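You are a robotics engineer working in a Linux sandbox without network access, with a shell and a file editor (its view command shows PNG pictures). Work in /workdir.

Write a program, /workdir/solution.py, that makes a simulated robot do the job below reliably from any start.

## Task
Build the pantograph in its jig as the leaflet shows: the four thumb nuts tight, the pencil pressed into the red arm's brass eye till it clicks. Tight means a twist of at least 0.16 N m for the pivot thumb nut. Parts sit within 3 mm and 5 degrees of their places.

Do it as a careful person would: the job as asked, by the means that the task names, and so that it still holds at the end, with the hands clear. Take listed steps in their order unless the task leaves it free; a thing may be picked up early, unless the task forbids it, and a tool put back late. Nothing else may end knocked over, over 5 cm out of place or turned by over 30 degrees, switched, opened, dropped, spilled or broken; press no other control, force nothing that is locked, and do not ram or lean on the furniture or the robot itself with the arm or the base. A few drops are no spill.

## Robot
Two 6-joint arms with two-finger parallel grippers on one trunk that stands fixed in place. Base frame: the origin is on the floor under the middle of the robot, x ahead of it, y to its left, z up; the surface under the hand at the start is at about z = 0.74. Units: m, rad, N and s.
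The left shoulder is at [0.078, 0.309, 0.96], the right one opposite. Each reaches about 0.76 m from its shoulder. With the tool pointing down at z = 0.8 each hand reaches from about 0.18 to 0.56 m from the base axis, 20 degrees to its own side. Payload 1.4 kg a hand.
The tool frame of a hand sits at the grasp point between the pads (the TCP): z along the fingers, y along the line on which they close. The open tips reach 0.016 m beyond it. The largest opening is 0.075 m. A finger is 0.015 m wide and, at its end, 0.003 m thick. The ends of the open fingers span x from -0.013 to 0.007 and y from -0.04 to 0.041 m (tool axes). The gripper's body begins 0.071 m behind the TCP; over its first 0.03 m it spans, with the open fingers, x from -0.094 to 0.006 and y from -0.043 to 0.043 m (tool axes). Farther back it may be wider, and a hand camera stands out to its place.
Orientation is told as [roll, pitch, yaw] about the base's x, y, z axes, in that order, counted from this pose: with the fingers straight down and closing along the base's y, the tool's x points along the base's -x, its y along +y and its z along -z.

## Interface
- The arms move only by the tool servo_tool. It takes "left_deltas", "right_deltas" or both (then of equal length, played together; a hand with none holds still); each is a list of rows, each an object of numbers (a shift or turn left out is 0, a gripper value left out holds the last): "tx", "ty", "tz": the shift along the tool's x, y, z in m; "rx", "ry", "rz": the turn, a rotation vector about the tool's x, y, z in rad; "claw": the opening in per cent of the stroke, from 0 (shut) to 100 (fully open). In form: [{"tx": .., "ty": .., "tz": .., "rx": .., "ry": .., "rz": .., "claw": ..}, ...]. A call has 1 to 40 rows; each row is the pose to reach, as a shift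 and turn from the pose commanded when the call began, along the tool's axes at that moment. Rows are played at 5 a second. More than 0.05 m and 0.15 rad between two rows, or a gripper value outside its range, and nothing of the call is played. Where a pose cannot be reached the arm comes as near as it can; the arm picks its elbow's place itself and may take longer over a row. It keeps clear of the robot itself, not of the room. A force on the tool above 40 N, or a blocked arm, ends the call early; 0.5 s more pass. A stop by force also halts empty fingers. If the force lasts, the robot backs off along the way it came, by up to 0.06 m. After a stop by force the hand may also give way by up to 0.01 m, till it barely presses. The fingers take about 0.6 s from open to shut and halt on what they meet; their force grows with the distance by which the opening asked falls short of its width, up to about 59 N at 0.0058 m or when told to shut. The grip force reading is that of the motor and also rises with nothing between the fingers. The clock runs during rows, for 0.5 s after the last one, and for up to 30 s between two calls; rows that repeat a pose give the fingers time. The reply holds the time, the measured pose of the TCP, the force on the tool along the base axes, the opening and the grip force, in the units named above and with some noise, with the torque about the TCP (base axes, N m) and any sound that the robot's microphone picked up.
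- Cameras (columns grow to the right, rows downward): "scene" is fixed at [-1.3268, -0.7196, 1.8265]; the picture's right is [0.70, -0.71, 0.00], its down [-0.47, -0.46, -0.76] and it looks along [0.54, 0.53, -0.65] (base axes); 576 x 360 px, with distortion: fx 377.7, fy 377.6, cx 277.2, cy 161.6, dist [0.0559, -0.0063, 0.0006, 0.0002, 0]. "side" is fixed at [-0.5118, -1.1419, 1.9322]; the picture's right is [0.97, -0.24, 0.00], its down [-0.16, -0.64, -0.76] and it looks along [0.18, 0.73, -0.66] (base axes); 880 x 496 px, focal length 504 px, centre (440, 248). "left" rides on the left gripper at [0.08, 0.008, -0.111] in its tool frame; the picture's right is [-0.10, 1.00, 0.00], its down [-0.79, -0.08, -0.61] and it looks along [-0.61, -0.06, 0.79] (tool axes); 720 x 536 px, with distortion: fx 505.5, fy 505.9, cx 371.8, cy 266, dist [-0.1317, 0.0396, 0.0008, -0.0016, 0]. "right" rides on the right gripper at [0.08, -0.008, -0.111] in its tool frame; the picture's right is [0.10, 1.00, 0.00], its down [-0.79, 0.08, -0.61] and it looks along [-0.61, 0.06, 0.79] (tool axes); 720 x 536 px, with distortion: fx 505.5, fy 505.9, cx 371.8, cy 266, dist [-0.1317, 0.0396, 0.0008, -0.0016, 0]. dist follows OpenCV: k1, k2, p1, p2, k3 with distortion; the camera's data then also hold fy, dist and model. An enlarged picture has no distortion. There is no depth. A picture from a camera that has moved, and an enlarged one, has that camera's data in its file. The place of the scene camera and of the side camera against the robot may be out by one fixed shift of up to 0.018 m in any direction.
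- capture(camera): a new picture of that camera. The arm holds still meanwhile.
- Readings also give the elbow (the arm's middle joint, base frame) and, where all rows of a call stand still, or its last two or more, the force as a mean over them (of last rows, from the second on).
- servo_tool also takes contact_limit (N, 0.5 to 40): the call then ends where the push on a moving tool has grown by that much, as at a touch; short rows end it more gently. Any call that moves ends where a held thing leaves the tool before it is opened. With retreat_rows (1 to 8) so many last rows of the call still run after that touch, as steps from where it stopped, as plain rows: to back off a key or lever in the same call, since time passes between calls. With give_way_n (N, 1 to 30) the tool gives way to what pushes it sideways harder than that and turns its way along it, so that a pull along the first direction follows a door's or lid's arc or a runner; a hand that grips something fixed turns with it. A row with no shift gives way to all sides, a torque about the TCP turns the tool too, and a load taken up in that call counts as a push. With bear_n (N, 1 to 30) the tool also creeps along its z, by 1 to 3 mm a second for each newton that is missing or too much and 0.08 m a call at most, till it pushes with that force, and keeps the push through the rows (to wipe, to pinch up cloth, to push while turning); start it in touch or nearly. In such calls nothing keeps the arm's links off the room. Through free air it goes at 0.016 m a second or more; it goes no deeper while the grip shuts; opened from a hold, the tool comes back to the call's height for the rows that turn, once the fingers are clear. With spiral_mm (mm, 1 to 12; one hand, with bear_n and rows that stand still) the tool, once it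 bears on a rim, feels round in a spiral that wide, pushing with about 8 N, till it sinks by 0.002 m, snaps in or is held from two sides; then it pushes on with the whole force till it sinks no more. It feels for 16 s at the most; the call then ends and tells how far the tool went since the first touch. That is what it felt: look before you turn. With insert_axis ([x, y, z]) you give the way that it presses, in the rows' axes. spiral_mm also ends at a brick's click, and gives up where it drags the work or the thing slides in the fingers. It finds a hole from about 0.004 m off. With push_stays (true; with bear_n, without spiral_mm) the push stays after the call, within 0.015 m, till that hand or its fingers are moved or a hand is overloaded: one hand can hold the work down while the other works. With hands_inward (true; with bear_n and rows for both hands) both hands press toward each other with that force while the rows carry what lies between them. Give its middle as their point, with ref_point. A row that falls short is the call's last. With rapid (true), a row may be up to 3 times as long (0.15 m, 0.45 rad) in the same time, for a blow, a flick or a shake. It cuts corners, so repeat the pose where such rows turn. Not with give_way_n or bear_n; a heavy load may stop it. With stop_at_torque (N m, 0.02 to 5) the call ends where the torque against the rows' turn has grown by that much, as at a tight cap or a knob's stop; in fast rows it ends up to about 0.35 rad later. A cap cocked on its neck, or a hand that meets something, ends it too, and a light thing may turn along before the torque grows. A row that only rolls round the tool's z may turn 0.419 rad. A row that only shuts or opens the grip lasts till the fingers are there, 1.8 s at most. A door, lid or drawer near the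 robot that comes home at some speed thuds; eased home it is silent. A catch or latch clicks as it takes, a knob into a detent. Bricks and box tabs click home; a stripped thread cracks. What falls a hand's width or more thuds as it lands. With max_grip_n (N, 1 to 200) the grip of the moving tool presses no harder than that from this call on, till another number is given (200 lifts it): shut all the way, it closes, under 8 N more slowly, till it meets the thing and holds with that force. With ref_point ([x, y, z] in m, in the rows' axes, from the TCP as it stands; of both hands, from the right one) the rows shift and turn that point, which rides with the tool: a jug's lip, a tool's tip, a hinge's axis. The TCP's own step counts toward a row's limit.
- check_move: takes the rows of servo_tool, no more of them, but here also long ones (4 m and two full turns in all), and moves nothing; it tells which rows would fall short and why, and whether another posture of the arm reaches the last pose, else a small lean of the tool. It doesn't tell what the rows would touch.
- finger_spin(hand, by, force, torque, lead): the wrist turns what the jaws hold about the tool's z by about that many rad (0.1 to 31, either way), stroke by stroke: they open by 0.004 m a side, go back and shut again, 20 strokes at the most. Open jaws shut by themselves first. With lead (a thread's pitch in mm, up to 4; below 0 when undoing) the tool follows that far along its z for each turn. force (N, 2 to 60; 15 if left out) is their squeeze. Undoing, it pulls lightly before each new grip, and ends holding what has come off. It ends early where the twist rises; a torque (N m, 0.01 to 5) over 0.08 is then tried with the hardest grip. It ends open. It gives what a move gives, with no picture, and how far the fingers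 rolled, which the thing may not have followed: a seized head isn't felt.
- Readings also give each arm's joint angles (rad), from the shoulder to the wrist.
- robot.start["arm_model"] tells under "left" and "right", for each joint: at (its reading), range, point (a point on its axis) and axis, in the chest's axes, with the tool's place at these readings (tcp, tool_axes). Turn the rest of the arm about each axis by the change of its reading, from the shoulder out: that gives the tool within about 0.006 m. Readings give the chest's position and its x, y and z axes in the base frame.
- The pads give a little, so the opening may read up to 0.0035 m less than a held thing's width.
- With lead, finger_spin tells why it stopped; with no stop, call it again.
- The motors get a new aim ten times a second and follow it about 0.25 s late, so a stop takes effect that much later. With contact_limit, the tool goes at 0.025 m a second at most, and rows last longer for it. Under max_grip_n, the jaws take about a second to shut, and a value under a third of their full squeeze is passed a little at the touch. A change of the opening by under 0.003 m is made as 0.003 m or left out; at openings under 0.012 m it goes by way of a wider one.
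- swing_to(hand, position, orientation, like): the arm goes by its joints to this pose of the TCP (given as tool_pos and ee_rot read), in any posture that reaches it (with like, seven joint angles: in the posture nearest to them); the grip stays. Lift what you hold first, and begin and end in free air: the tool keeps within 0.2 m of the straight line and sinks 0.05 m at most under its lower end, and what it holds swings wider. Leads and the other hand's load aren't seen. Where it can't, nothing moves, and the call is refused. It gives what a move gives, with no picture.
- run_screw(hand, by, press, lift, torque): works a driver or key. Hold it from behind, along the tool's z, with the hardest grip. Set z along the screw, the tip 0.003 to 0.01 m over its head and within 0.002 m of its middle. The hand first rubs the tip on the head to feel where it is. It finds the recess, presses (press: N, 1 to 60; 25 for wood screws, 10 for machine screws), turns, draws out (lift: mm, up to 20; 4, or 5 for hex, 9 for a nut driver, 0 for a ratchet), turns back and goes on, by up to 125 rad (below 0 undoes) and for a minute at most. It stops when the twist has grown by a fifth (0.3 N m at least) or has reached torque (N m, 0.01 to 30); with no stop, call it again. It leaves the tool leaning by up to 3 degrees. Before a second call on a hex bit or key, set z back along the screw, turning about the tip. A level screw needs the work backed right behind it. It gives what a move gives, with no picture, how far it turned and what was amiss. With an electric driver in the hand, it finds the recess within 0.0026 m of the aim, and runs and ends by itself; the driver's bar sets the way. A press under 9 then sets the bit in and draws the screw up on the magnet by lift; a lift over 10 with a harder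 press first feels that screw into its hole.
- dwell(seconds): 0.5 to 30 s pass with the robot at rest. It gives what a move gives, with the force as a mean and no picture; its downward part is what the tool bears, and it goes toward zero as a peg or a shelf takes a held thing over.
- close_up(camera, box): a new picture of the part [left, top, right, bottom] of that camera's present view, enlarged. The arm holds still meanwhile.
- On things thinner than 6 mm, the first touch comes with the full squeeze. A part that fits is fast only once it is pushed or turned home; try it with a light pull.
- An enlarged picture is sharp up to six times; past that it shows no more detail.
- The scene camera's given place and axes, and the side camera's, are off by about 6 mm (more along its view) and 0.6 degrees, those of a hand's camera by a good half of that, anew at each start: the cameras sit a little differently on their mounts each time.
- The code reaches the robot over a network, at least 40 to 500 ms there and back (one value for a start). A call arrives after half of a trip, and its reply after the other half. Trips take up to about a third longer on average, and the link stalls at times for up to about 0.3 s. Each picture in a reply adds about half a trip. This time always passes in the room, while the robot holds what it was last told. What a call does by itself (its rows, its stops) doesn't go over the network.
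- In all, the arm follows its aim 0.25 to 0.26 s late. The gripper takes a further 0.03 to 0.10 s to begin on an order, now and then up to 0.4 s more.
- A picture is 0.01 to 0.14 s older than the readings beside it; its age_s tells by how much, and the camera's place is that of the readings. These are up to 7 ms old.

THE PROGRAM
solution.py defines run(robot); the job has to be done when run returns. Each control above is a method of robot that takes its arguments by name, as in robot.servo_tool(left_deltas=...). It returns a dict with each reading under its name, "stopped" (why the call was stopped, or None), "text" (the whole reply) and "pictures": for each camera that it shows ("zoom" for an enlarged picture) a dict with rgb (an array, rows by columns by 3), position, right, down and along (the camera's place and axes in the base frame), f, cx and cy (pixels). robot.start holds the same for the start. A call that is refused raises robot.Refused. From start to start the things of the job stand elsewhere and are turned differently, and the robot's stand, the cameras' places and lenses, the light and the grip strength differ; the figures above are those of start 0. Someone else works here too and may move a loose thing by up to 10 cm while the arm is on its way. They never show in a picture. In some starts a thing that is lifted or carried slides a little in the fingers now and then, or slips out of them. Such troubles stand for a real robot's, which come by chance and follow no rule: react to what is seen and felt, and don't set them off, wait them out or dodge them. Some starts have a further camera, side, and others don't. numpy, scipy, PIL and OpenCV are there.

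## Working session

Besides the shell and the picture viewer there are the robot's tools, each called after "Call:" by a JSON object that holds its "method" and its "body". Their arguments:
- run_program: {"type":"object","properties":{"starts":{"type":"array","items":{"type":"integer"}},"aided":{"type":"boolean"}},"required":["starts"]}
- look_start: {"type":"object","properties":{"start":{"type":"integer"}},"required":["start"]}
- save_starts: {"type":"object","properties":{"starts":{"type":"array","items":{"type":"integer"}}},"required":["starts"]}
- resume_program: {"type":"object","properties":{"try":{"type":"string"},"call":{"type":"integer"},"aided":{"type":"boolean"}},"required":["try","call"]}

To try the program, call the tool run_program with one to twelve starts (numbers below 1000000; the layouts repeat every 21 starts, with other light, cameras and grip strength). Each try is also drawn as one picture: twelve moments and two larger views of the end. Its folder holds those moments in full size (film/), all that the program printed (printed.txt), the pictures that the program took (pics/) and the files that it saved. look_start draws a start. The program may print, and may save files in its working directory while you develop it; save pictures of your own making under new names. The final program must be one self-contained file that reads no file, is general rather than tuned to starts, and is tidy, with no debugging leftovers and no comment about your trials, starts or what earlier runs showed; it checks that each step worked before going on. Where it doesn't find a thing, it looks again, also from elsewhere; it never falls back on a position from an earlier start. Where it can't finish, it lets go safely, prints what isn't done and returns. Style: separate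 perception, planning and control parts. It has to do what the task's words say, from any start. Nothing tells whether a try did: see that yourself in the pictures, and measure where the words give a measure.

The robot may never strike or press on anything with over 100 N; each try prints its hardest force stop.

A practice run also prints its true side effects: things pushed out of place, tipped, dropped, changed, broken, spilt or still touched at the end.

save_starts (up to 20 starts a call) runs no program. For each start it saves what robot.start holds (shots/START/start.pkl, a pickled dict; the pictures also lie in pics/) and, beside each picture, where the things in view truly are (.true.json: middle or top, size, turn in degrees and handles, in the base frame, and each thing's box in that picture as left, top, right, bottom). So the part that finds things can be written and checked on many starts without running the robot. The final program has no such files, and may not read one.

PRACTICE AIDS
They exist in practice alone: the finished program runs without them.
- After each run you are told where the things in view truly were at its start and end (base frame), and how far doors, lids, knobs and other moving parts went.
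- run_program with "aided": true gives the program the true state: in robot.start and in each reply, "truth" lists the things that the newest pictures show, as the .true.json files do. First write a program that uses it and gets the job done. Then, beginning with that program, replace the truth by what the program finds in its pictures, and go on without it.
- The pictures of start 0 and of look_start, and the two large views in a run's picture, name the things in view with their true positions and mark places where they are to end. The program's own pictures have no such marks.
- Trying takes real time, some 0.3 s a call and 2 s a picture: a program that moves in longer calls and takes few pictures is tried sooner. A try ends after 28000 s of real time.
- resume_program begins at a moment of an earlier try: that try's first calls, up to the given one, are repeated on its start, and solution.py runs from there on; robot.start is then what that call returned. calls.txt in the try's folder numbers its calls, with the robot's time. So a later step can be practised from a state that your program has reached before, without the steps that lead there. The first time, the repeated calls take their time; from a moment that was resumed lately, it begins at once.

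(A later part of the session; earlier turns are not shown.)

```bash
cd /workdir; cat src/64_planner.py src/20_things.py
```

```text
# ----------------------------------------------------------------------------
# Planning: which hand takes a part, how, and by which way
# ----------------------------------------------------------------------------

Move = namedtuple("Move", "cost arm grasp goal final")
Strokes = namedtuple("Strokes", "cost arm lean first last")
Drag = namedtuple("Drag", "cost arm turn way")
HOVER = 0.045
CRUISE = TABLE + 0.095
FINGER_ROOM = 0.012


def posture_cost(arm, tools):
    """How awkward tool poses are for an arm: more where it has had trouble, and infinite out of its reach."""
    q = arm.calibration.motors(tools)
    room = joint_room(q)
    lean = np.arccos(np.clip(-tools[:, 2, 2], -1, 1))
    cost = 0.8 * lean ** 2 + 0.15 * q[:, 5] ** 2 + 2 * np.clip(1 - room / 0.12, 0, 1) + np.clip(1.2 - q[:, 2], 0, 1) ** 2 * 2
    cost[room <= 0] = np.inf
    for T in arm.troubles:
        alike = np.einsum("nab,ab->n", tools[:, :3, :3], T[:3, :3]) > 1 + 2 * np.cos(0.3)
        cost += 2 * (alike & (np.linalg.norm(tools[:, :3, 3] - T[:3, 3], axis=1) < 0.06))
    rearmost = (tools[:, 0, :3] @ HAND_OUTLINE.T).min(1) + tools[:, 0, 3] - arm.chain.shoulder[0]
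    for k in np.flatnonzero((room > 0) & (rearmost < 0.18)):
        gap = arm.chain.body_room(q[k])
        cost[k] += np.interp(gap, (0.012, 0.035), (3, 0)) if gap > 0.012 else np.inf
    return cost


def hand_costs(arm, terrain, tools, opening):
    costs = posture_cost(arm, tools)
    reached = np.isfinite(costs)
    if reached.any():
        costs[reached] += terrain.crowding(tools[reached], opening)
    return costs


def holding_costs(arm, terrain, kind, poses):
    """The cost of each grasp on a part at each pose, at its best symmetry, and that symmetry."""
    grasps, symmetries = grasps_of(kind), symmetries_of(kind)
    tools = np.array(poses)[:, None, None] @ symmetries @ np.array([grasp.tool for grasp in grasps])[:, None]
    costs = np.full(tools.shape[:3], np.inf)
    fit = (abs(tools[..., 2, 1]) < 0.2) & (tools[..., 2, 2] < -0.3)
    raised = tools[fit].copy()
    raised[:, 2, 3] += HOVER
    costs[fit] = posture_cost(arm, tools[fit]) + 0.3 * posture_cost(arm, raised)
    widths = np.array([grasp.width for grasp in grasps])[:, None]
    for width in np.unique(widths):
        chosen = np.isfinite(costs) & (widths == width)
        if chosen.any():
            costs[chosen] += terrain.crowding(tools[chosen], width + FINGER_ROOM)
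    return costs.min(2), costs.argmin(2)


def relay_poses(scene, terrain, kind, attitude=None):
    """Places on the jig, or on the arms that lie in it, where a part can be put down to be taken anew."""
    shape, poses = SHAPES[kind], []
    if kind in BARS:
        turns, spots = [rz(np.pi + a) for a in np.radians([-40, -20, 0, 12, 24, 36])], (0.07, 0.107, 0.14)
        spots = itertools.product(spots, np.arange(-0.12, 0.121, 0.015))
    else:
        if attitude is None and kind in POSTS + ("pencil",):
            attitude = ry(np.pi / 2)
        turns = [np.eye(3)] if attitude is None else [rz(a) @ attitude for a in np.arange(12) * np.pi / 6]
        spots = itertools.product((0.025, 0.107, 0.19), (-0.15, -0.075, 0, 0.075, 0.15))
    for (x, y), R in itertools.product(spots, turns):
        T = scene.jig @ pose(np.array([x, y, 0]) - R @ shape.middle * (1, 1, 0), R)
        points = apply(T, shape.skin)
        points[:, 2] -= points[:, 2].min()
        rise = -terrain.over(points * (1, 1, 0))
        floor = rise[:, 3].max()
        bearing = points[rise[:, 0] > floor - 0.0015]
        if kind in BARS:
            along = (bearing - apply(T, shape.middle)) @ T[:3, 0]
            steady = len(along) and min(along.max(), -along.min()) > 0.035 and floor < TABLE + SHOULDER + ARM_THICKNESS + 0.002
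        else:
            sockets = np.linalg.norm(points[:, None, :2] - apply(scene.jig, list(SEAT.values()))[:, :2], axis=2)
            steady = len(bearing) == len(points) and sockets.min() > 0.025 and floor < scene.jig[2, 3] + 0.002
        if steady:
            poses.append(shifted(T, Z * (floor - apply(T, shape.corners)[:, 2].min())))
    return poses


def plan_move(scene, arms, thing, goal):
    """The first move of the cheapest way to bring a thing to its goal, with up to two relays, or None."""
    terrain, kind = Terrain(scene, thing), thing.kind.removesuffix(" in stand")
    grasps, symmetries = grasps_of(kind), symmetries_of(kind)
    base = np.array([2 + grasp.cost for grasp in grasps])
    for relays in (False, True):
        poses = [terrain.rested(thing.shape, thing.pose), goal] + (relay_poses(scene, terrain, kind) if relays else [])
        costs, turns = map(np.array, zip(*(holding_costs(arm, terrain, kind, poses) for arm in arms)))
        left = np.where(np.arange(len(poses)) == 1, 0, np.inf)
        for _ in range(2):
            onward = (costs + left[:, None]).min(1)
            left = np.minimum(left, (costs + onward[:, None] + base + 1).min((0, 2)))
            left[0] = np.inf
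        total = costs[:, :1] + costs + left[:, None] + base
        a, p, g = np.unravel_index(total.argmin(), total.shape)
        if total[a, p, g] < (np.inf if relays else 8):
            first, second = symmetries[turns[a, 0, g]], symmetries[turns[a, p, g]]
            grasp = grasps[g]._replace(tool=first @ grasps[g].tool, point=apply(first, grasps[g].point))
            return Move(total[a, p, g], arms[a], grasp, poses[p] @ second @ inv(first), p == 1)
        if np.isinf(costs[:, 0]).all():
            break
    return None


def plan_set_down(scene, arm):
    """Where the held thing is best put down just as it is held, or None."""
    terrain = Terrain(scene, arm.held)
    poses = relay_poses(scene, terrain, arm.held.kind, arm.load[:3, :3])
    costs = hand_costs(arm, terrain, np.array(poses) @ inv(arm.hold), arm.grasp.width + FINGER_ROOM) if poses else [np.inf]
    return poses[np.argmin(costs)] if np.isfinite(min(costs)) else None


def pressing_tool(thing, turn):
    """The tool's pose with the lowest corner of its shut fingers just beyond the middle of a thing's top, and that corner."""
    corners = np.vstack([solid.corners for solid in fingers(0)])
    corners = corners[corners[:, 2] > 0]
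    tip = corners[corners @ turn[2] < (corners @ turn[2]).min() + 0.003].mean(0)
    top = max(thing.solids, key=lambda solid: solid.corners[:, 2].max())
    point = np.r_[top.middle[:2], top.corners[:, 2].max()] + 0.003 * level(heading(turn[:, 2]))
    return pose(point - turn @ tip, turn), tip


def plan_drag(scene, arms, thing):
    """How a fingertip can pull a thing to where it is easier to grasp, or None."""
    terrain, options = Terrain(scene, thing), []
    start = terrain.rested(thing.shape, thing.pose)
    points = apply(start, thing.shape.skin)
    for arm in arms:
        outward = (thing.middle - arm.chain.shoulder) * (1, 1, 0)
        turns = [tool_turn(heading(outward) + yaw, lean) @ rz(spin) for yaw in (0, -0.25, 0.25)
                 for lean in np.radians([20, 35, 45, 52, 57, 62, 67]) for spin in (0, -0.8, 0.8, -np.pi / 2, np.pi / 2)]
        tools = np.array([pressing_tool(thing, turn)[0] for turn in turns])
        ways = [-level(heading(outward) + angle) * length for angle in np.linspace(-1.5, 1.5, 11) for length in (0.025, 0.05)]
        ways = [way for way in ways if all((terrain.over(points + way * k)[:, 0] < -0.004).mean() < 0.03 for k in (0.5, 1))]
        if not ways:
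            continue
        gains = holding_costs(arm, terrain, thing.kind, [shifted(start, way) for way in ways])[0].min(1)
        for way, gain in zip(ways, np.minimum(gains, 6)):
            costs = np.mean([hand_costs(arm, terrain, tools + pose(way * k - Z * 0.004) - np.eye(4), 0) for k in (0, 0.5, 1)], 0)
            costs += gain + 60 * norm(outward + way) + 0.5 * (terrain.over(points + way).min(0) < -0.004).sum()
            options.append(Drag(costs.min(), arm, turns[costs.argmin()], way))
    return min((option for option in options if np.isfinite(option.cost)), key=lambda option: option.cost, default=None)


def wheel_tool(middle, lean, yaw):
    """The tool's pose with the pads beside a nut's wheel."""
    R = tool_turn(yaw, lean)
    return pose(middle - R @ pad_point(lean, WHEEL_DEPTH), R)


def plan_strokes(scene, arms, nut, middle):
    """The arm, the lean and the yaws between which a nut on its stud is best turned, or None."""
    terrain, yaws, options = Terrain(scene, nut), np.arange(2.6, -2.6, -0.05), []
    for arm, lean in itertools.product(arms, LEANS[LEANS > -0.2]):
        tools = np.array([wheel_tool(middle, lean, yaw) for yaw in yaws])
        costs = hand_costs(arm, terrain, tools, NUT_WIDTH + FINGER_ROOM)
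        for count in (4, 6, 8, 10, 13, 16, 20, 25, 30, 36):
            windows = np.lib.stride_tricks.sliding_window_view(costs, count + 1)
            totals = 0.5 * (windows.max(1) + windows.mean(1)) + 60 / count
            best = totals.argmin()
            options.append(Strokes(totals[best], arm, lean, yaws[best], yaws[best + count]))
    best = min(options, key=lambda option: option.cost)
    return best if np.isfinite(best.cost) else None


def transit(arm, terrain, goal, opening):
    """A route to the goal's joint angles on which the hand and its load pass over everything."""
    points = np.vstack(hand_points(opening) + ((apply(arm.hold, arm.held.shape.skin),) if arm.held else ()))
    speed = arm.chain.jacobian((arm.q + goal) / 2) @ (goal - arm.q)
    count = int(max(norm(speed[:3]) / 0.03, norm(speed[3:]) / 0.1, abs(goal - arm.q).max() / 0.12)) + 1
    route = np.linspace(arm.q, goal, count + 1)
    tools = np.array([arm.calibration.tool(q, 0) for q in route])
    room = np.array([terrain.over(apply(T, points))[:, -1].min() for T in tools])
    if count > 1:
        lowest = np.array([apply(T, points)[:, 2].min() for T in tools])
        under_way = np.linalg.norm(tools[:, None, :2, 3] - tools[[0, -1], :2, 3], axis=2).min(1) > 0.05
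        lift = np.clip(np.maximum(0.025 - room, (CRUISE - lowest) * under_way), 0, 0.3)
        lift = np.max(lift[:, None] - 0.015 * abs(np.arange(count + 1) - np.arange(count + 1)[:, None]), 0)
        route = [q if rise <= 0 else np.clip(arm.calibration.motors(shifted(T, Z * rise)), *JOINT_RANGE.T)
                 for q, T, rise in zip(route, tools, lift)]
    return list(route) + [goal]


def view_pose(arm, terrain, point, distance, yaws=None):
    """Joint angles from which the hand's camera looks well down on a point, or None."""
    azimuth = heading(point - arm.chain.shoulder)
    sight = arm.calibration.mount[:3, 3] + distance * unit(arm.calibration.mount[:3, :3] @ (0, -0.2, 1))
    yaws = azimuth + np.linspace(-1.2, 1.2, 9) if yaws is None else yaws
    turns = [tool_turn(yaw, lean) for yaw in yaws for lean in np.linspace(-0.3, 1, 14)]
    tools = np.array([pose(point - R @ sight, R) for R in turns])
    costs = posture_cost(arm, tools) + 1.5 * (tools[:, 2, :3] @ unit(sight - arm.calibration.mount[:3, 3]) + 1)
    costs += terrain.crowding(tools, STROKE) if terrain else np.where(tools[:, 2, 3] > TABLE + 0.16, 0, np.inf)
    return arm.calibration.motors(tools[costs.argmin()]) if np.isfinite(costs.min()) else None
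# ----------------------------------------------------------------------------
# The things of the job. The jig's frame lies on its top, in the tracer post's socket.
# A part's frame lies in the middle of its underside.
# ----------------------------------------------------------------------------

TABLE = 0.74
JIG_THICKNESS = 0.02
PITCH = 0.14
RISE = PITCH * np.sin(np.radians(50))
SEAT = {"tracer": np.array([0, 0, 0.0]), "left": np.array([RISE, 0.09, 0]),
        "right": np.array([RISE, -0.09, 0]), "far": np.array([2 * RISE, 0, 0]),
        "anchor": np.array([0, 0.18, 0]), "pencil": np.array([0, -0.18, 0])}
POST_SEATS = ("far", "left", "right", "tracer")
BOARD = np.array([[RISE - 0.135, -0.215, 0], [RISE + 0.135, -0.215, 0],
                  [RISE + 0.135, 0.215, 0], [RISE - 0.135, 0.215, 0]])
SCREWS = np.array([[-0.01475, 0.09, 0], [-0.01475, -0.09, 0], [RISE + 0.12, 0.2, 0], [RISE + 0.12, -0.2, 0]])
PROP = pose((0.040, -0.146, 0), rz(np.radians(40)))
WORK_AREA = np.array([[-0.12, -0.56], [0.48, 0.54]])
CLUTTER_HEIGHT = 0.22

SHOULDER = 0.030
STUD_TOP = 0.054
ARM_THICKNESS = 0.006
NUT_HEIGHT = 0.014
NUT_WIDTH = 0.026
WHEEL = 0.009
REST_TOP = TABLE + 0.016


def stud(top, chamfer, tip):
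    return (Round("steel", SHOULDER, top - chamfer, 0.00295, ends=(False, False)),
            Round("steel", top - chamfer, top, 0.00295, tip, ends=(False, True)))


def bar(stuff, holes, eye=()):
    """An arm with holes at the given pitches from its middle, and perhaps the two rims of an eye."""
    rims = [(hole, 0.0033) for hole in holes] + [(1, radius) for radius in eye]
    return Shape(Block(stuff, -2 * PITCH * holes[0] + 0.024, 0.018, 0, ARM_THICKNESS),
                 *(Mark((PITCH * hole, 0, ARM_THICKNESS), radius) for hole, radius in rims))


COLLAR = 0.041
PENCIL = (Round("gold", COLLAR, 0.056, 0.008, creases=True), Round("gold", 0.015, COLLAR, 0.00375, ends=(False, False)),
          Round("gold", 0.056, 0.081, 0.00375, ends=(False, True), creases=True),
          Round("wood", 0, 0.015, 0.0003, 0.00375, creases=True))
SHAPES = {
    "pivot post": Shape(Block("black", 0.0177, 0.0177, 0.008, SHOULDER, DARK, 0.0008),
                        Round("white", 0.002, 0.008, 0.0042, 0.005, ends=(False, False)),
                        Round("white", 0, 0.002, 0.002, 0.0042, ends=(False, False)), *stud(STUD_TOP, 0.0012, 0.0018)),
    "tracer post": Shape(Block("gold", 0.0177, 0.0177, 0.008, SHOULDER, ANY, 0.0008),
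                         Round("steel", 0, 0.008, 0.0001, 0.0042, ends=(False, False)), *stud(STUD_TOP, 0.0012, 0.0018)),
    "anchor block": Shape(Block("teal", 0.032, 0.032, 0, SHOULDER, ANY, 0.0008, creases=True), *stud(0.046, 0.002, 0.0016)),
    "thumb nut": Shape(Round("white", 0.0045, NUT_HEIGHT, 0.01255, ends=(True, False)),
                       Round("white", 0, 0.0045, 0.008, ends=(True, False)),
                       Mark(Z * NUT_HEIGHT, 0.012), Mark(Z * NUT_HEIGHT, 0.0039), roughness=0.00025),
    "anchor arm": bar("yellow", (-1, 0, 1)),
    "link arm": bar("blue", (-0.5, 0.5)),
    "pencil arm": bar("red", (-1, 0), eye=(0.004, 0.0085)),
    "pencil": Shape(*PENCIL),
    "pencil in stand": Shape(*PENCIL, Block("brown", 0.044, 0.044, -0.003, 0.041)),
    "pencil stand": Shape(Block("brown", 0.044, 0.044, -0.003, 0.041)),
    "post holder": Shape(Block("brown", 0.1, 0.13, 0, 0.018)),
    "board": Shape(Block("wood", 0.27, 0.43, -JIG_THICKNESS, 0)),
    "rail": Shape(Block("brown", 0.016, 0.06, -0.008, 0)),
    "prop": Shape(Block("brown", 0.024, 0.03, 0, 0.02, DARK)),
}
BARS = ("anchor arm", "link arm", "pencil arm")
POSTS = ("pivot post", "tracer post")


SEATED = -0.016
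LOWER, UPPER, TOP = SEATED + SHOULDER + ARM_THICKNESS * np.arange(3)
Step = namedtuple("Step", "name kind place studs")


def bar_step(name, kind, height, *studs, end=None):
    first, last = SEAT[end or studs[0]], SEAT[studs[-1]]
    return Step(name, kind, pose((first + last) / 2 + Z * height, rz(heading(first - last))), studs)


LEAFLET = (
    [Step(seat, "pivot post", pose(SEAT[seat] + Z * SEATED), ()) for seat in ("far", "left", "right")],
    [Step(seat, kind, pose(SEAT[seat] + Z * SEATED), ()) for seat, kind in (("anchor", "anchor block"), ("tracer", "tracer post"))],
    [bar_step("yellow arm", "anchor arm", LOWER, "anchor", "left", "far"),
     bar_step("lower link", "link arm", LOWER, "tracer", "right")],
    [bar_step("red arm", "pencil arm", UPPER, "right", "far", end="pencil"),
     bar_step("upper link", "link arm", UPPER, "tracer", "left")],
    [Step(seat + " nut", "thumb nut", pose(SEAT[seat] + Z * TOP), (seat,)) for seat in POST_SEATS],
    [Step("pencil", "pencil", pose(SEAT["pencil"] + Z * (TOP - COLLAR)), ())])
```

```bash
cd /workdir; dev/pl 043_start2 '1,$' 150 | head -90
```

```text
[17 34s] survey
[67 166s] prepared [398.3 139.4 760. ] yaw -6 tilt 0.0 [('post hol', (0.6), 54, -21), ('pencil i', (0.74), 46, -31), ('anchor b', (0.8), 36, -27), ('t
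[67 166s] STEP far
[69 173s]  pick pivot post 0.75 left final 4.7 0.006  [ 569 -127  789] L54 y-60 -> [608 120 793] L54 y-36
[73 182s]   measure pivot post 0.81 83 [-1.  -2.6 -1.7] [ 569.4 -133.   738.2] yaw 60 tilt 0.6
[83 196s]   hold 0.82 62 [-8.6 -0.3  3.1] [0.4 9.4 0.2] 0.0043
[86 199s]   hold 0.82 67 [-8.8 -0.4  3.5] [0.1 9.3 0.1] 0.0043
[90 209s]   work [223.3 -13.7  -2. ] tilt 0.5 [1.8, -1.6, 16.0] 
[94 213s]   hold 0.8 66 [-8.8 -0.4  3.6] [0.3 9.  0.1] 0.0043
[99 224s]   work [215.5  11.4   4.2] tilt 2.2 [-5.5, 2.8, 11.0] 
[103 227s]   hold 0.83 66 [-8.8 -0.3  3.4] [0.8 9.  0.5] 0.0043
[107 237s]   work [205.  -12.7  -2.4] tilt 0.4 [-3.2, -0.1, 14.0] 
[111 241s]   hold 0.85 66 [-8.8 -0.3  3.5] [0.9 9.5 0.5] 0.0043
[118 254s]   work [225.   11.3  -2.8] tilt 0.8 [1.6, 0.1, 18.0] 
[122 257s]   hold 0.84 68 [-8.7 -0.2  3.5] [1.2 9.5 0.7] 0.0043
[127 268s]   work [222.6 -13.8  -2.7] tilt 0.6 [2.0, -2.0, 16.7] 
[131 272s]   hold 0.85 66 [-8.6 -0.2  3.2] [1.4 9.  0.8] 0.0043
[136 283s]   work [209.   11.2  -1.9] tilt 0.5 [-2.8, 1.1, 11.7] 
far: the pivot post does not go into its socket
[137 285s] REGROUP [('left', 'pivot post', 0.0043)]
[141 289s]   hold 0.88 67 [-8.6 -0.1  3.2] [2.  9.2 1. ] 0.0043
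[142 293s]   work [189.5  75.1  26. ] tilt 1.2 [-0.4, 0.9, 1.8] 
[144 296s] STEP far
[146 301s]  pick pivot post 0.77 left final 2.7 0.018  [587 195 796] L28 y15 -> [607 118 780] L28 y-6
[150 306s]   measure pivot post 0.76 80 [ 0.5 -0.1 -0.5] [592.7 196.4 759.4] yaw 16 tilt 0.6
[157 316s]   hold 0.67 81 [-2.  -0.3  0.2] [-0.3  1.7 -0.1] 0.017
[160 318s]   hold 0.74 82 [-1.9 -0.3  0.1] [-0.5  1.5 -0.4] 0.017
[164 328s]   work [223.2  -9.2  -9. ] tilt 0.2 [3.5, -2.0, 6.6] 
[168 331s]   seated pivot post 0.89 63 [-0.6 -0.9  0.2]
[168 331s] STEP left
[172 344s]  inspect: not seen pivot post [633.4 -81.7 758.8] True
[172 344s]  pick pivot post 0.46 right final 5.0 0.006  [630 -82 789] L57 y12 -> [511 216 793] L58 y39
[176 353s]   measure pivot post 0.36 85 [0.  1.5 1.1] [633.2 -80.3 740.9] yaw 66 tilt 0.7
left: the pivot post is not where it was
[176 353s] REGROUP [('right', None, 0.0182)]
[177 356s] STEP left
[179 358s]  drag pivot post right [721 -99 801] L67 y-88 [-41.6 -27.7  -0. ]
[182 367s]   measure pivot post 0.19 77 [9.6 2.2 0.4] [ 741.3 -100.   740.1] yaw 27 tilt 1.5
left: the pivot post is not where it was
[182 367s] REGROUP [('right', None, 0.0)]
[183 370s] STEP right
[183 370s] seek [ 731.5 -102.   758.7]
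[187 378s]  inspect: not seen pivot post [633.6 -81.5 758.8] True
[187 378s]  pick pivot post 0.42 right final 4.1 0.006  [629 -84 790] L46 y26 -> [493  35 794] L46 y54
[191 385s]   measure pivot post 0.59 82 [ 3.2  1.5 -2.2] [636.8 -79.9 737.6] yaw 59 tilt 0.6
[206 405s]   hold 0.83 64 [-2.8  0.1  3.9] [-0.6 23.5 -0.4] 0.0043
[209 409s]   hold 0.65 89 [-2.9  0.1  3.8] [-0.3 22.6 -0.1] 0.0043
[217 423s]   work [121.5 -81.9   6.6] tilt 0.8 [-2.4, -2.4, 20.2] 
[221 427s]   hold 0.79 66 [-3.6  0.3  4.3] [ 1.9 23.4  1.5] 0.0043
[231 443s]   work [108.8 -94.1  11.9] tilt 2.8 [-3.1, -2.4, 13.6] 
[235 447s]   hold 0.72 89 [-3.8  0.8  4.9] [ 7.2 23.7  4.8] 0.0043
[242 460s]   work [ 99.6 -79.1  -6.9] tilt 1.1 [-3.6, -1.2, 8.9] 
[246 464s]   seated pivot post 0.51 45 [-0.3  0.1  0.2]
[249 468s]   seated pivot post 0.91 55 [ 0.5  0.1 -0.4]
[249 468s] STEP left
[251 473s]  inspect: not seen pivot post [ 739.4 -100.2  758.8] True
left: the pivot post cannot be brought to its place
[251 473s] REGROUP [('right', None, 0.075)]
[252 477s] STEP left
[254 479s]  inspect: not seen pivot post [ 739.4 -100.2  758.8] True
left: the pivot post cannot be brought to its place
RESULT 489s {'far': 1, 'left': 4} undone ['left', 'anchor', 'tracer', 'yellow arm', 'lower link', 'red arm', 'upper link', 'far nut', 'left nut', 'rig
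```

```bash
cd /workdir; dev/pl 043_start4 '1,$' 150 | grep -v -E '^\[[0-9]+ [0-9]+s\]   (hold|seated)' | head -120
```

```text
[17 33s] survey
[33 73s] prepared [444.8 -25.3 760. ] yaw -0 tilt 0.0 [('post hol', (0.84), 62, -36), ('pencil i', (0.84), 43, -42), ('pivot po', (0.8), 45, -28), ('t
[33 73s] STEP far
[37 84s]  pick pivot post 0.79 right final 4.0 0.018  [ 450 -277  775] L50 y12 -> [654 -26 779] L50 y-0
[41 93s]   measure pivot post 0.72 83 [ 2.8  2.1 -2. ] [ 457.5 -273.7  738. ] yaw 11 tilt 0.5
[54 117s]   work [225.9  15.4  -2.2] tilt 1.4 [2.2, 2.1, 6.2] 
[63 132s]   work [204.2  -9.1  -4.4] tilt 0.8 [-6.1, -2.9, 8.7] 
[77 153s]   work [222.6  -8.  -11.1] tilt 0.6 [2.8, 0.8, 2.8] 
[81 156s] STEP left
[83 162s]  pick pivot post 0.68 right final 4.0 0.018  [ 716 -389  775] L50 y-27 -> [547  64 779] L50 y-0
[87 167s]   measure pivot post 0.77 83 [ 3.1 -5.3 -1.3] [ 723.6 -396.3  738.4] yaw 61 tilt 0.7
[103 196s]   work [114.8 100.2 -10. ] tilt 0.6 [2.3, 1.5, 4.5] 
[107 199s] STEP right
[109 204s]  pick pivot post 0.83 right final 2.5 0.018  [ 576 -268  775] L20 y17 -> [ 548 -116  780] L20 y-0
[113 210s]   measure pivot post 0.65 77 [ 1.3  0.1 -1.4] [ 581.7 -266.7  738.5] yaw 16 tilt 0.4
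[132 239s]   work [115.5 -81.1 -10.5] tilt 0.1 [-1.1, -0.8, 3.3] 
[136 242s] STEP anchor
[138 247s]  inspect: not seen anchor block [ 811.  -274.8  754.4] True
anchor: the anchor block cannot be brought to its place
[138 247s] REGROUP [('right', None, 0.075)]
[139 250s] STEP anchor
[141 253s]  inspect: not seen anchor block [ 849.  -274.8  753.9] True
[141 253s]  drag anchor block right [ 800 -268  792] L67 y-102 [-47.2 -16.5  -0. ]
[144 261s]   measure anchor block 0.78 148 [ 2.8 -2.1 -0.4] [ 811.4 -275.3  738.7] yaw 30 tilt 1.2
[152 279s]  pick anchor block 0.67 right final 7.9 0.006  [ 758 -285  786] L57 y0 -> [443 151 790] L58 y60
[156 284s]   measure anchor block 0.73 139 [ 3.  -0.3 -0.6] [ 764.9 -285.8  739.4] yaw 30 tilt 1.2
[175 316s]   work [ 14.2 193.6 -17.6] tilt 0.7 [-1.0, -2.8, 9.5] 
[179 320s] STEP tracer
[181 326s]  drag tracer post right [ 744 -240  770] L52 y-41 [-38.5 -31.9  -0. ]
[184 332s]   measure tracer post 0.52 82 [ 0.2 -4.  -0.2] [ 740.7 -257.2  748.9] yaw -40 tilt 90.2
[193 350s]  inspect: not seen tracer post [ 710.2 -271.8  748.9] False
[193 350s]  drag tracer post right [ 746 -240  770] L52 y-27 [-46.1 -19.2  -0. ]
[196 356s]   measure tracer post 0.75 81 [ 0.6 -2.9 -0.4] [ 742.  -254.   748.8] yaw -11 tilt 89.8
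[205 374s]  inspect: not seen tracer post [ 703.7 -256.   748.8] False
[205 374s]  drag tracer post right [ 744 -231  770] L52 y52 [-46.2 -19.2  -0. ]
[208 382s]   measure tracer post 0.9 68 [ 0.5 -0.1 -0. ] [ 741.7 -251.8  748.9] yaw -144 tilt 90.9
[218 402s]  inspect: not seen tracer post [ 703.6 -253.8  748.6] False
[218 402s]  drag tracer post right [ 744 -231  770] L52 y52 [-46.2 -19.2  -0. ]
[221 410s]   measure tracer post 0.91 68 [ 0.4 -0.  -0.2] [ 741.6 -251.7  748.8] yaw -137 tilt 91.1
[230 429s]  inspect: not seen tracer post [ 703.5 -253.7  748.4] False
[230 429s]  drag tracer post right [ 744 -231  770] L52 y52 [-46.2 -19.2  -0. ]
[233 436s]   measure tracer post 0.9 67 [ 0.3 -0.   0.2] [ 741.5 -251.7  749.1] yaw -135 tilt 91.1
[243 456s]  inspect: not seen tracer post [ 703.4 -253.8  748.8] False
[243 456s]  drag tracer post right [ 744 -231  770] L52 y52 [-46.2 -19.2  -0. ]
[246 464s]   measure tracer post 0.93 68 [ 0.5 -0.1  0.1] [ 741.8 -251.8  749. ] yaw -139 tilt 90.9
[253 481s]  inspect: not seen tracer post [ 703.8 -253.8  748.7] False
[253 481s]  drag tracer post right [ 744 -231  770] L52 y52 [-46.2 -19.2  -0. ]
[256 489s]   measure tracer post 0.9 68 [ 0.4 -0.1  0. ] [ 741.8 -251.9  748.9] yaw -141 tilt 90.8
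[263 505s]  inspect: not seen tracer post [ 703.7 -253.9  748.6] False
[263 505s]  drag tracer post right [ 744 -231  770] L52 y52 [-46.2 -19.2  -0. ]
[266 513s]   measure tracer post 0.9 69 [ 0.4 -0.1  0.2] [ 741.9 -251.9  748.9] yaw -143 tilt 91.0
tracer: the right arm was stopped: stopped in row 7 (right hand): the force on the tool passed its limit at 40 N 
[275 527s] REGROUP [('right', None, 0.0121)]
[276 529s] STEP tracer
[278 533s]  drag tracer post right [ 745 -239  770] L52 y-41 [-46.2 -19.2  -0. ]
[281 539s]   measure tracer post 0.45 83 [ 0.2 -3.3  1.1] [ 741.9 -255.2  749.8] yaw -30 tilt 90.1
tracer: the tracer post is not where it was
[281 539s] REGROUP [('right', None, 0.0)]
[282 543s] STEP tracer
[282 543s] seek [ 749.5 -234.6  748.7]
[286 551s]  drag tracer post right [ 743 -238  769] L45 y95 [-46.2 -19.2  -0. ]
[289 558s]   measure tracer post 0.88 78 [-0.3  1.7 -2.6] [ 741.3 -250.   746.3] yaw -170 tilt 90.4
[296 575s]  inspect: not seen tracer post [ 703.1 -252.   746.1] False
[296 575s] seek [ 703.1 -252.   746.1]
[300 586s]  inspect: not seen tracer post [ 732.5 -234.4  748.9] True
[300 586s]  drag tracer post right [ 727 -238  769] L45 y96 [-38.3 -32.1  -0. ]
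[303 594s]   measure tracer post 0.7 80 [ 0.5  1.9 -3.1] [ 731.6 -251.5  745.6] yaw -138 tilt 90.7
[312 615s]  inspect: not seen tracer post [ 695.  -264.7  745.4] False
[312 615s] seek [ 695.  -264.7  745.4]
[316 626s]  inspect: not seen tracer post [ 731.1 -235.3  748.9] True
[316 626s]  drag tracer post right [ 725 -239  769] L45 y96 [-38.4 -32.1  -0. ]
[319 635s]   measure tracer post 0.75 80 [-0.6  2.  -3.3] [ 728.9 -252.2  745.4] yaw -137 tilt 90.7
[328 655s]  inspect: not seen tracer post [ 692.2 -265.4  745.1] False
[328 655s] seek [ 692.2 -265.4  745.1]
[332 666s]  pick tracer post 0.58 right RELAY 16.1 0.059 rough [ 709 -232  757] L48 y-21 -> [ 466 -103  777] L46 y-0
[336 674s]   measure tracer post 0.26 82 [ 0.8 -1.9 -0.9] [ 718.2 -259.6  748.5] yaw 171 tilt 89.7
tracer: the tracer post is not where it was
[336 674s] REGROUP [('right', None, 0.0709)]
[337 677s] STEP tracer
[337 677s] seek [ 714.7 -239.   748.8]
[341 686s]  inspect: not seen tracer post [ 714.6 -239.   748.9] True
[341 686s]  pick tracer post 0.51 right RELAY 17.9 0.059 rough [ 709 -232  757] L48 y-19 -> [ 466 -103  777] L46 y-0
[345 693s]   measure tracer post 0.33 81 [ 3.4 -2.6 -1.6] [ 721.6 -260.3  747.8] yaw 103 tilt 89.5
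tracer: the tracer post is not where it was
RESULT 703s {'anchor': 1, 'tracer': 4} undone ['tracer', 'yellow arm', 'lower link', 'red arm', 'upper link', 'far nut', 'left nut', 'right nut', 'tra
```

```bash
cd /workdir; for s in 5 6; do echo "== $s"; dev/pl 043_start$s '1,$' 140 | grep -v -E '^\[[0-9]+ [0-9]+s\]   (hold|seated)' | head -75; done
```

```text
== 5
[17 29s] survey
[69 145s] prepared [351.7 -25.  760. ] yaw 0 tilt 0.0 [('post hol', (0.84), 53, -36), ('pencil i', (0.78), 53, -48), ('anchor b', (0.68), 36
[69 145s] STEP far
[73 155s]  pick pivot post 0.7 right final 2.9 0.018  [ 408 -293  776] L35 y-39 -> [562 -24 780] L35 y0
[77 162s]   measure pivot post 0.76 80 [ 1.7 -0.9 -2.2] [ 413.  -296.5  737.7] yaw 50 tilt 1.4
[99 188s]   work [222.6   8.7  -9.1] tilt 0.6 [3.1, 2.3, 3.6] 
[103 191s] STEP left
[105 195s]  pick pivot post 0.71 right final 2.7 0.018  [ 423 -336  776] L28 y-26 -> [453  66 780] L28 y0
[109 202s]   measure pivot post 0.75 80 [ 3.1 -1.1 -2.6] [ 430.5 -339.1  737.4] yaw 63 tilt 0.9
[126 225s]   work [115.1  99.1  -9.3] tilt 0.0 [2.3, 2.1, 6.0] 
[130 227s] STEP right
[132 233s]  pick pivot post 0.77 right final 2.1 0.018  [ 296 -417  776] L1 y-60 -> [ 458 -114  780] L0 y0
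[136 238s]   measure pivot post 0.78 73 [ 1.1 -2.4 -1.8] [ 298.9 -421.3  738. ] yaw 28 tilt 1.0
[155 262s]   work [117.9 -80.3 -10.4] tilt 0.3 [4.6, 1.6, 5.2] 
[159 264s] STEP anchor
[161 269s]  pick anchor block 0.62 right final 2.9 0.032  [ 357 -326  776] L28 y-76 -> [350 150 780] L28 y90
[165 275s]   measure anchor block 0.83 148 [ 0.   1.2 -0.4] [ 358.7 -329.5  739.6] yaw 10 tilt 0.4
[185 303s]   work [ 15.  195.9 -17.8] tilt 0.2 [1.1, 0.5, 9.1] 
anchor: the anchor block does not sit in its place
[192 308s] REGROUP [('right', None, 0.0747)]
[193 310s] STEP anchor
[197 322s]  pick anchor block 0.56 left final 2.1 0.032  [346 156 796] L5 y-0 -> [349 155 780] L0 y0
[201 327s]   measure anchor block 0.21 117 [-0.8  0.9 -3.1] [349.6 155.6 756.9] yaw 2 tilt 7.6
anchor: the anchor block is not where it was
[201 327s] REGROUP [('left', None, 0.044)]
[202 329s] STEP tracer
[202 329s] seek [349.4 155.3 775. ]
[208 338s] survey
[234 396s]  pick tracer post 0.69 right RELAY 8.2 0.018  [ 548 -254  758] L9 y-88 -> [379  54 778] L10 y60
[238 409s]   measure tracer post 0.47 77 [ 0.4 -5.3  0.9] [ 548.9 -281.2  749.2] yaw 164 tilt 88.7
tracer: the tracer post is not where it was
[238 409s] REGROUP [('right', None, 0.0302)]
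[239 412s] STEP tracer
[239 412s] seek [ 547.9 -256.9  748.9]
[243 424s]  pick tracer post 0.71 right RELAY 8.7 0.018  [ 548 -262  759] L28 y93 -> [364 119 779] L28 y30
[247 432s]   measure tracer post 0.53 57 [1.5 4.4 2.6] [ 550.2 -271.6  751.7] yaw -158 tilt 90.7
[257 449s]   work [-11.1 106.7   6.5] tilt 88.6 [4.3, 5.4, 16.9] 
[263 464s]  inspect: not seen tracer post [332.9  77.7 766.3] False
[263 464s]  pick tracer post 0.59 right RELAY 7.8 0.018  [386  38 778] L11 y102 -> [371  41 778] L10 y60
[269 480s]   measure tracer post 0.67 75 [ 0.2 -1.5  1.4] [389.7  21.4 769.8] yaw 111 tilt 88.4
[278 493s]   work [23.7 73.6  7.2] tilt 90.3 [-0.4, 0.3, 4.7] 
[284 507s]  pick tracer post 0.57 left final 4.5 0.006  [382  64 778] L34 y59 -> [352 -15 788] L58 y-90
[288 511s]   measure tracer post 0.46 85 [ 0.4 -0.2 -1.1] [359.9  25.6 768.5] yaw -49 tilt 90.9
tracer: the tracer post is not where it was
[288 511s] REGROUP [('left', None, 0.0182)]
[289 513s] STEP anchor
[289 513s] seek [369.3  42.  768.9]
[295 526s] survey
anchor: no anchor block is found
[349 641s] REGROUP [('left', None, 0.0747)]
[350 644s] STEP anchor
[350 644s] seek [369.3  42.  768.9]
[356 653s] survey
anchor: no anchor block is found
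[410 769s] REGROUP [('left', None, 0.0746)]
[411 771s] STEP tracer
[413 780s]  inspect: not seen tracer post [369.4  41.7 768.9] True
[413 780s]  pick tracer post 0.5 left final 7.1 0.006  [383  63 779] L33 y60 -> [352 -15 788] L58 y-90
[417 788s]   measure tracer post 0.39 90 [-1.2  0.  -2.9] [358.7  25.3 766.4] yaw 178 tilt 91.5
tracer: the tracer post is not where it was
[417 788s] REGROUP [('left', None, 0.0181)]
[418 790s] STEP tracer
[420 797s]  inspect: not seen tracer post [423.  223.8 752.8] True
[420 797s]  pick tracer post 0.38 left RELAY 16.8 0.045 rough [419 227 760] L55 y-11 -> [371 121 777] L20 y30
[424 808s]   measure tracer post 0.17 63 [ 65.9 -18.   -0.6] [473.9 199.1 742.6] yaw -5 tilt 60.9
tracer: the tracer post is not where it was
RESULT 815s {'anchor': 4, 'tracer': 4} undone ['anchor', 'tracer', 'yellow arm', 'lower link', 'red arm', 'upper link', 'far nut', 'left nut
== 6
[17 32s] survey
[69 172s] prepared [444.1  23.3 760. ] yaw 3 tilt 0.0 [('post hol', (0.83), 64, -30), ('pivot po', (0.73), 44, -25), ('thumb nu', (0.75), 41
[69 172s] STEP far
[71 178s]  pick pivot post 0.81 left final 4.0 0.006  [ 439 -251  789] L50 y-50 -> [654  38 794] L50 y-27
[75 185s]   measure pivot post 0.81 83 [-0.5 -0.6 -0.7] [ 441.4 -255.6  738.9] yaw 71 tilt 1.1
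[90 209s]   work [228.9 -11.3  -1.3] tilt 1.4 [2.9, -1.9, 7.3] 
[101 226s]   work [204.4   9.1 -11. ] tilt 0.5 [-4.6, 2.1, 5.6] 
[105 229s] STEP left
[105 229s] seek [ 441.9 -255.1  758.6]
[113 250s] survey
[131 296s]  inspect: not seen pivot post [736.3 -22.5 748.9] True
left: the pivot post cannot be brought to its place
[131 296s] REGROUP [('left', None, 0.0747)]
[132 300s] STEP left
[134 302s]  inspect: not seen pivot post [736.3 -22.5 748.9] True
left: the pivot post cannot be brought to its place
[134 302s] REGROUP [('left', None, 0.0747)]
[135 306s] STEP right
[137 309s]  inspect: not seen pivot post [736.3 -22.5 748.9] True
right: the pivot post cannot be brought to its place
[137 309s] REGROUP [('left', None, 0.0747)]
[138 312s] STEP right
[140 315s]  inspect: not seen pivot post [736.3 -22.5 748.9] False
[140 315s] seek [736.3 -22.5 748.9]
[146 334s]  inspect: not seen pivot post [709.5 -60.2 759. ] True
[146 334s]  pick pivot post 0.43 right final 5.2 0.006  [707 -61 789] L57 y24 -> [553 -62 793] L58 y33
[150 338s]   measure pivot post 0.2 83 [29.3  9.4 -1. ] [738.6 -50.9 739. ] yaw -1 tilt 1.6
right: the pivot post is not where it was
[150 338s] REGROUP [('right', None, 0.0177)]
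[151 342s] STEP left
[151 342s] seek [709.5 -60.2 759. ]
[155 350s]  inspect: not seen pivot post [736.7 -22.4 748.8] False
[155 350s] seek [736.7 -22.4 748.8]
[161 360s] survey
[179 408s]  inspect: not seen pivot post [735.1 -21.8 748.9] True
left: the pivot post cannot be brought to its place
[179 408s] REGROUP [('left', None, 0.0747)]
[180 413s] STEP left
[182 416s]  inspect: not seen pivot post [735.1 -21.8 748.9] True
left: the pivot post cannot be brought to its place
[182 416s] REGROUP [('left', None, 0.0747)]
[183 419s] STEP right
[185 422s]  inspect: not seen pivot post [735.1 -21.8 748.9] False
[185 422s] seek [735.1 -21.8 748.9]
[191 440s]  inspect: not seen pivot post [709.5 -60.2 759. ] True
[191 440s]  pick pivot post 0.43 right final 7.8 0.006  [707 -62 789] L57 y24 -> [553 -62 793] L58 y33
[195 444s]   measure pivot post 0.26 85 [25.   7.4 -0.5] [734.2 -52.8 739.4] yaw 97 tilt 2.1
right: the pivot post is not where it was
[195 444s] REGROUP [('right', None, 0.0184)]
[196 447s] STEP right
[196 447s] seek [709.5 -60.2 759. ]
[200 455s]  inspect: not seen pivot post [736.9 -22.5 748.8] False
[200 455s] seek [736.9 -22.5 748.8]
[206 466s] survey
[224 514s]  inspect: not seen pivot post [735.8 -22.2 748.9] True
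right: the pivot post cannot be brought to its place
RESULT 525s {'left': 4, 'right': 4} undone ['left', 'right', 'anchor', 'tracer', 'yellow arm', 'lower link', 'red arm', 'upper link', 'far n
```

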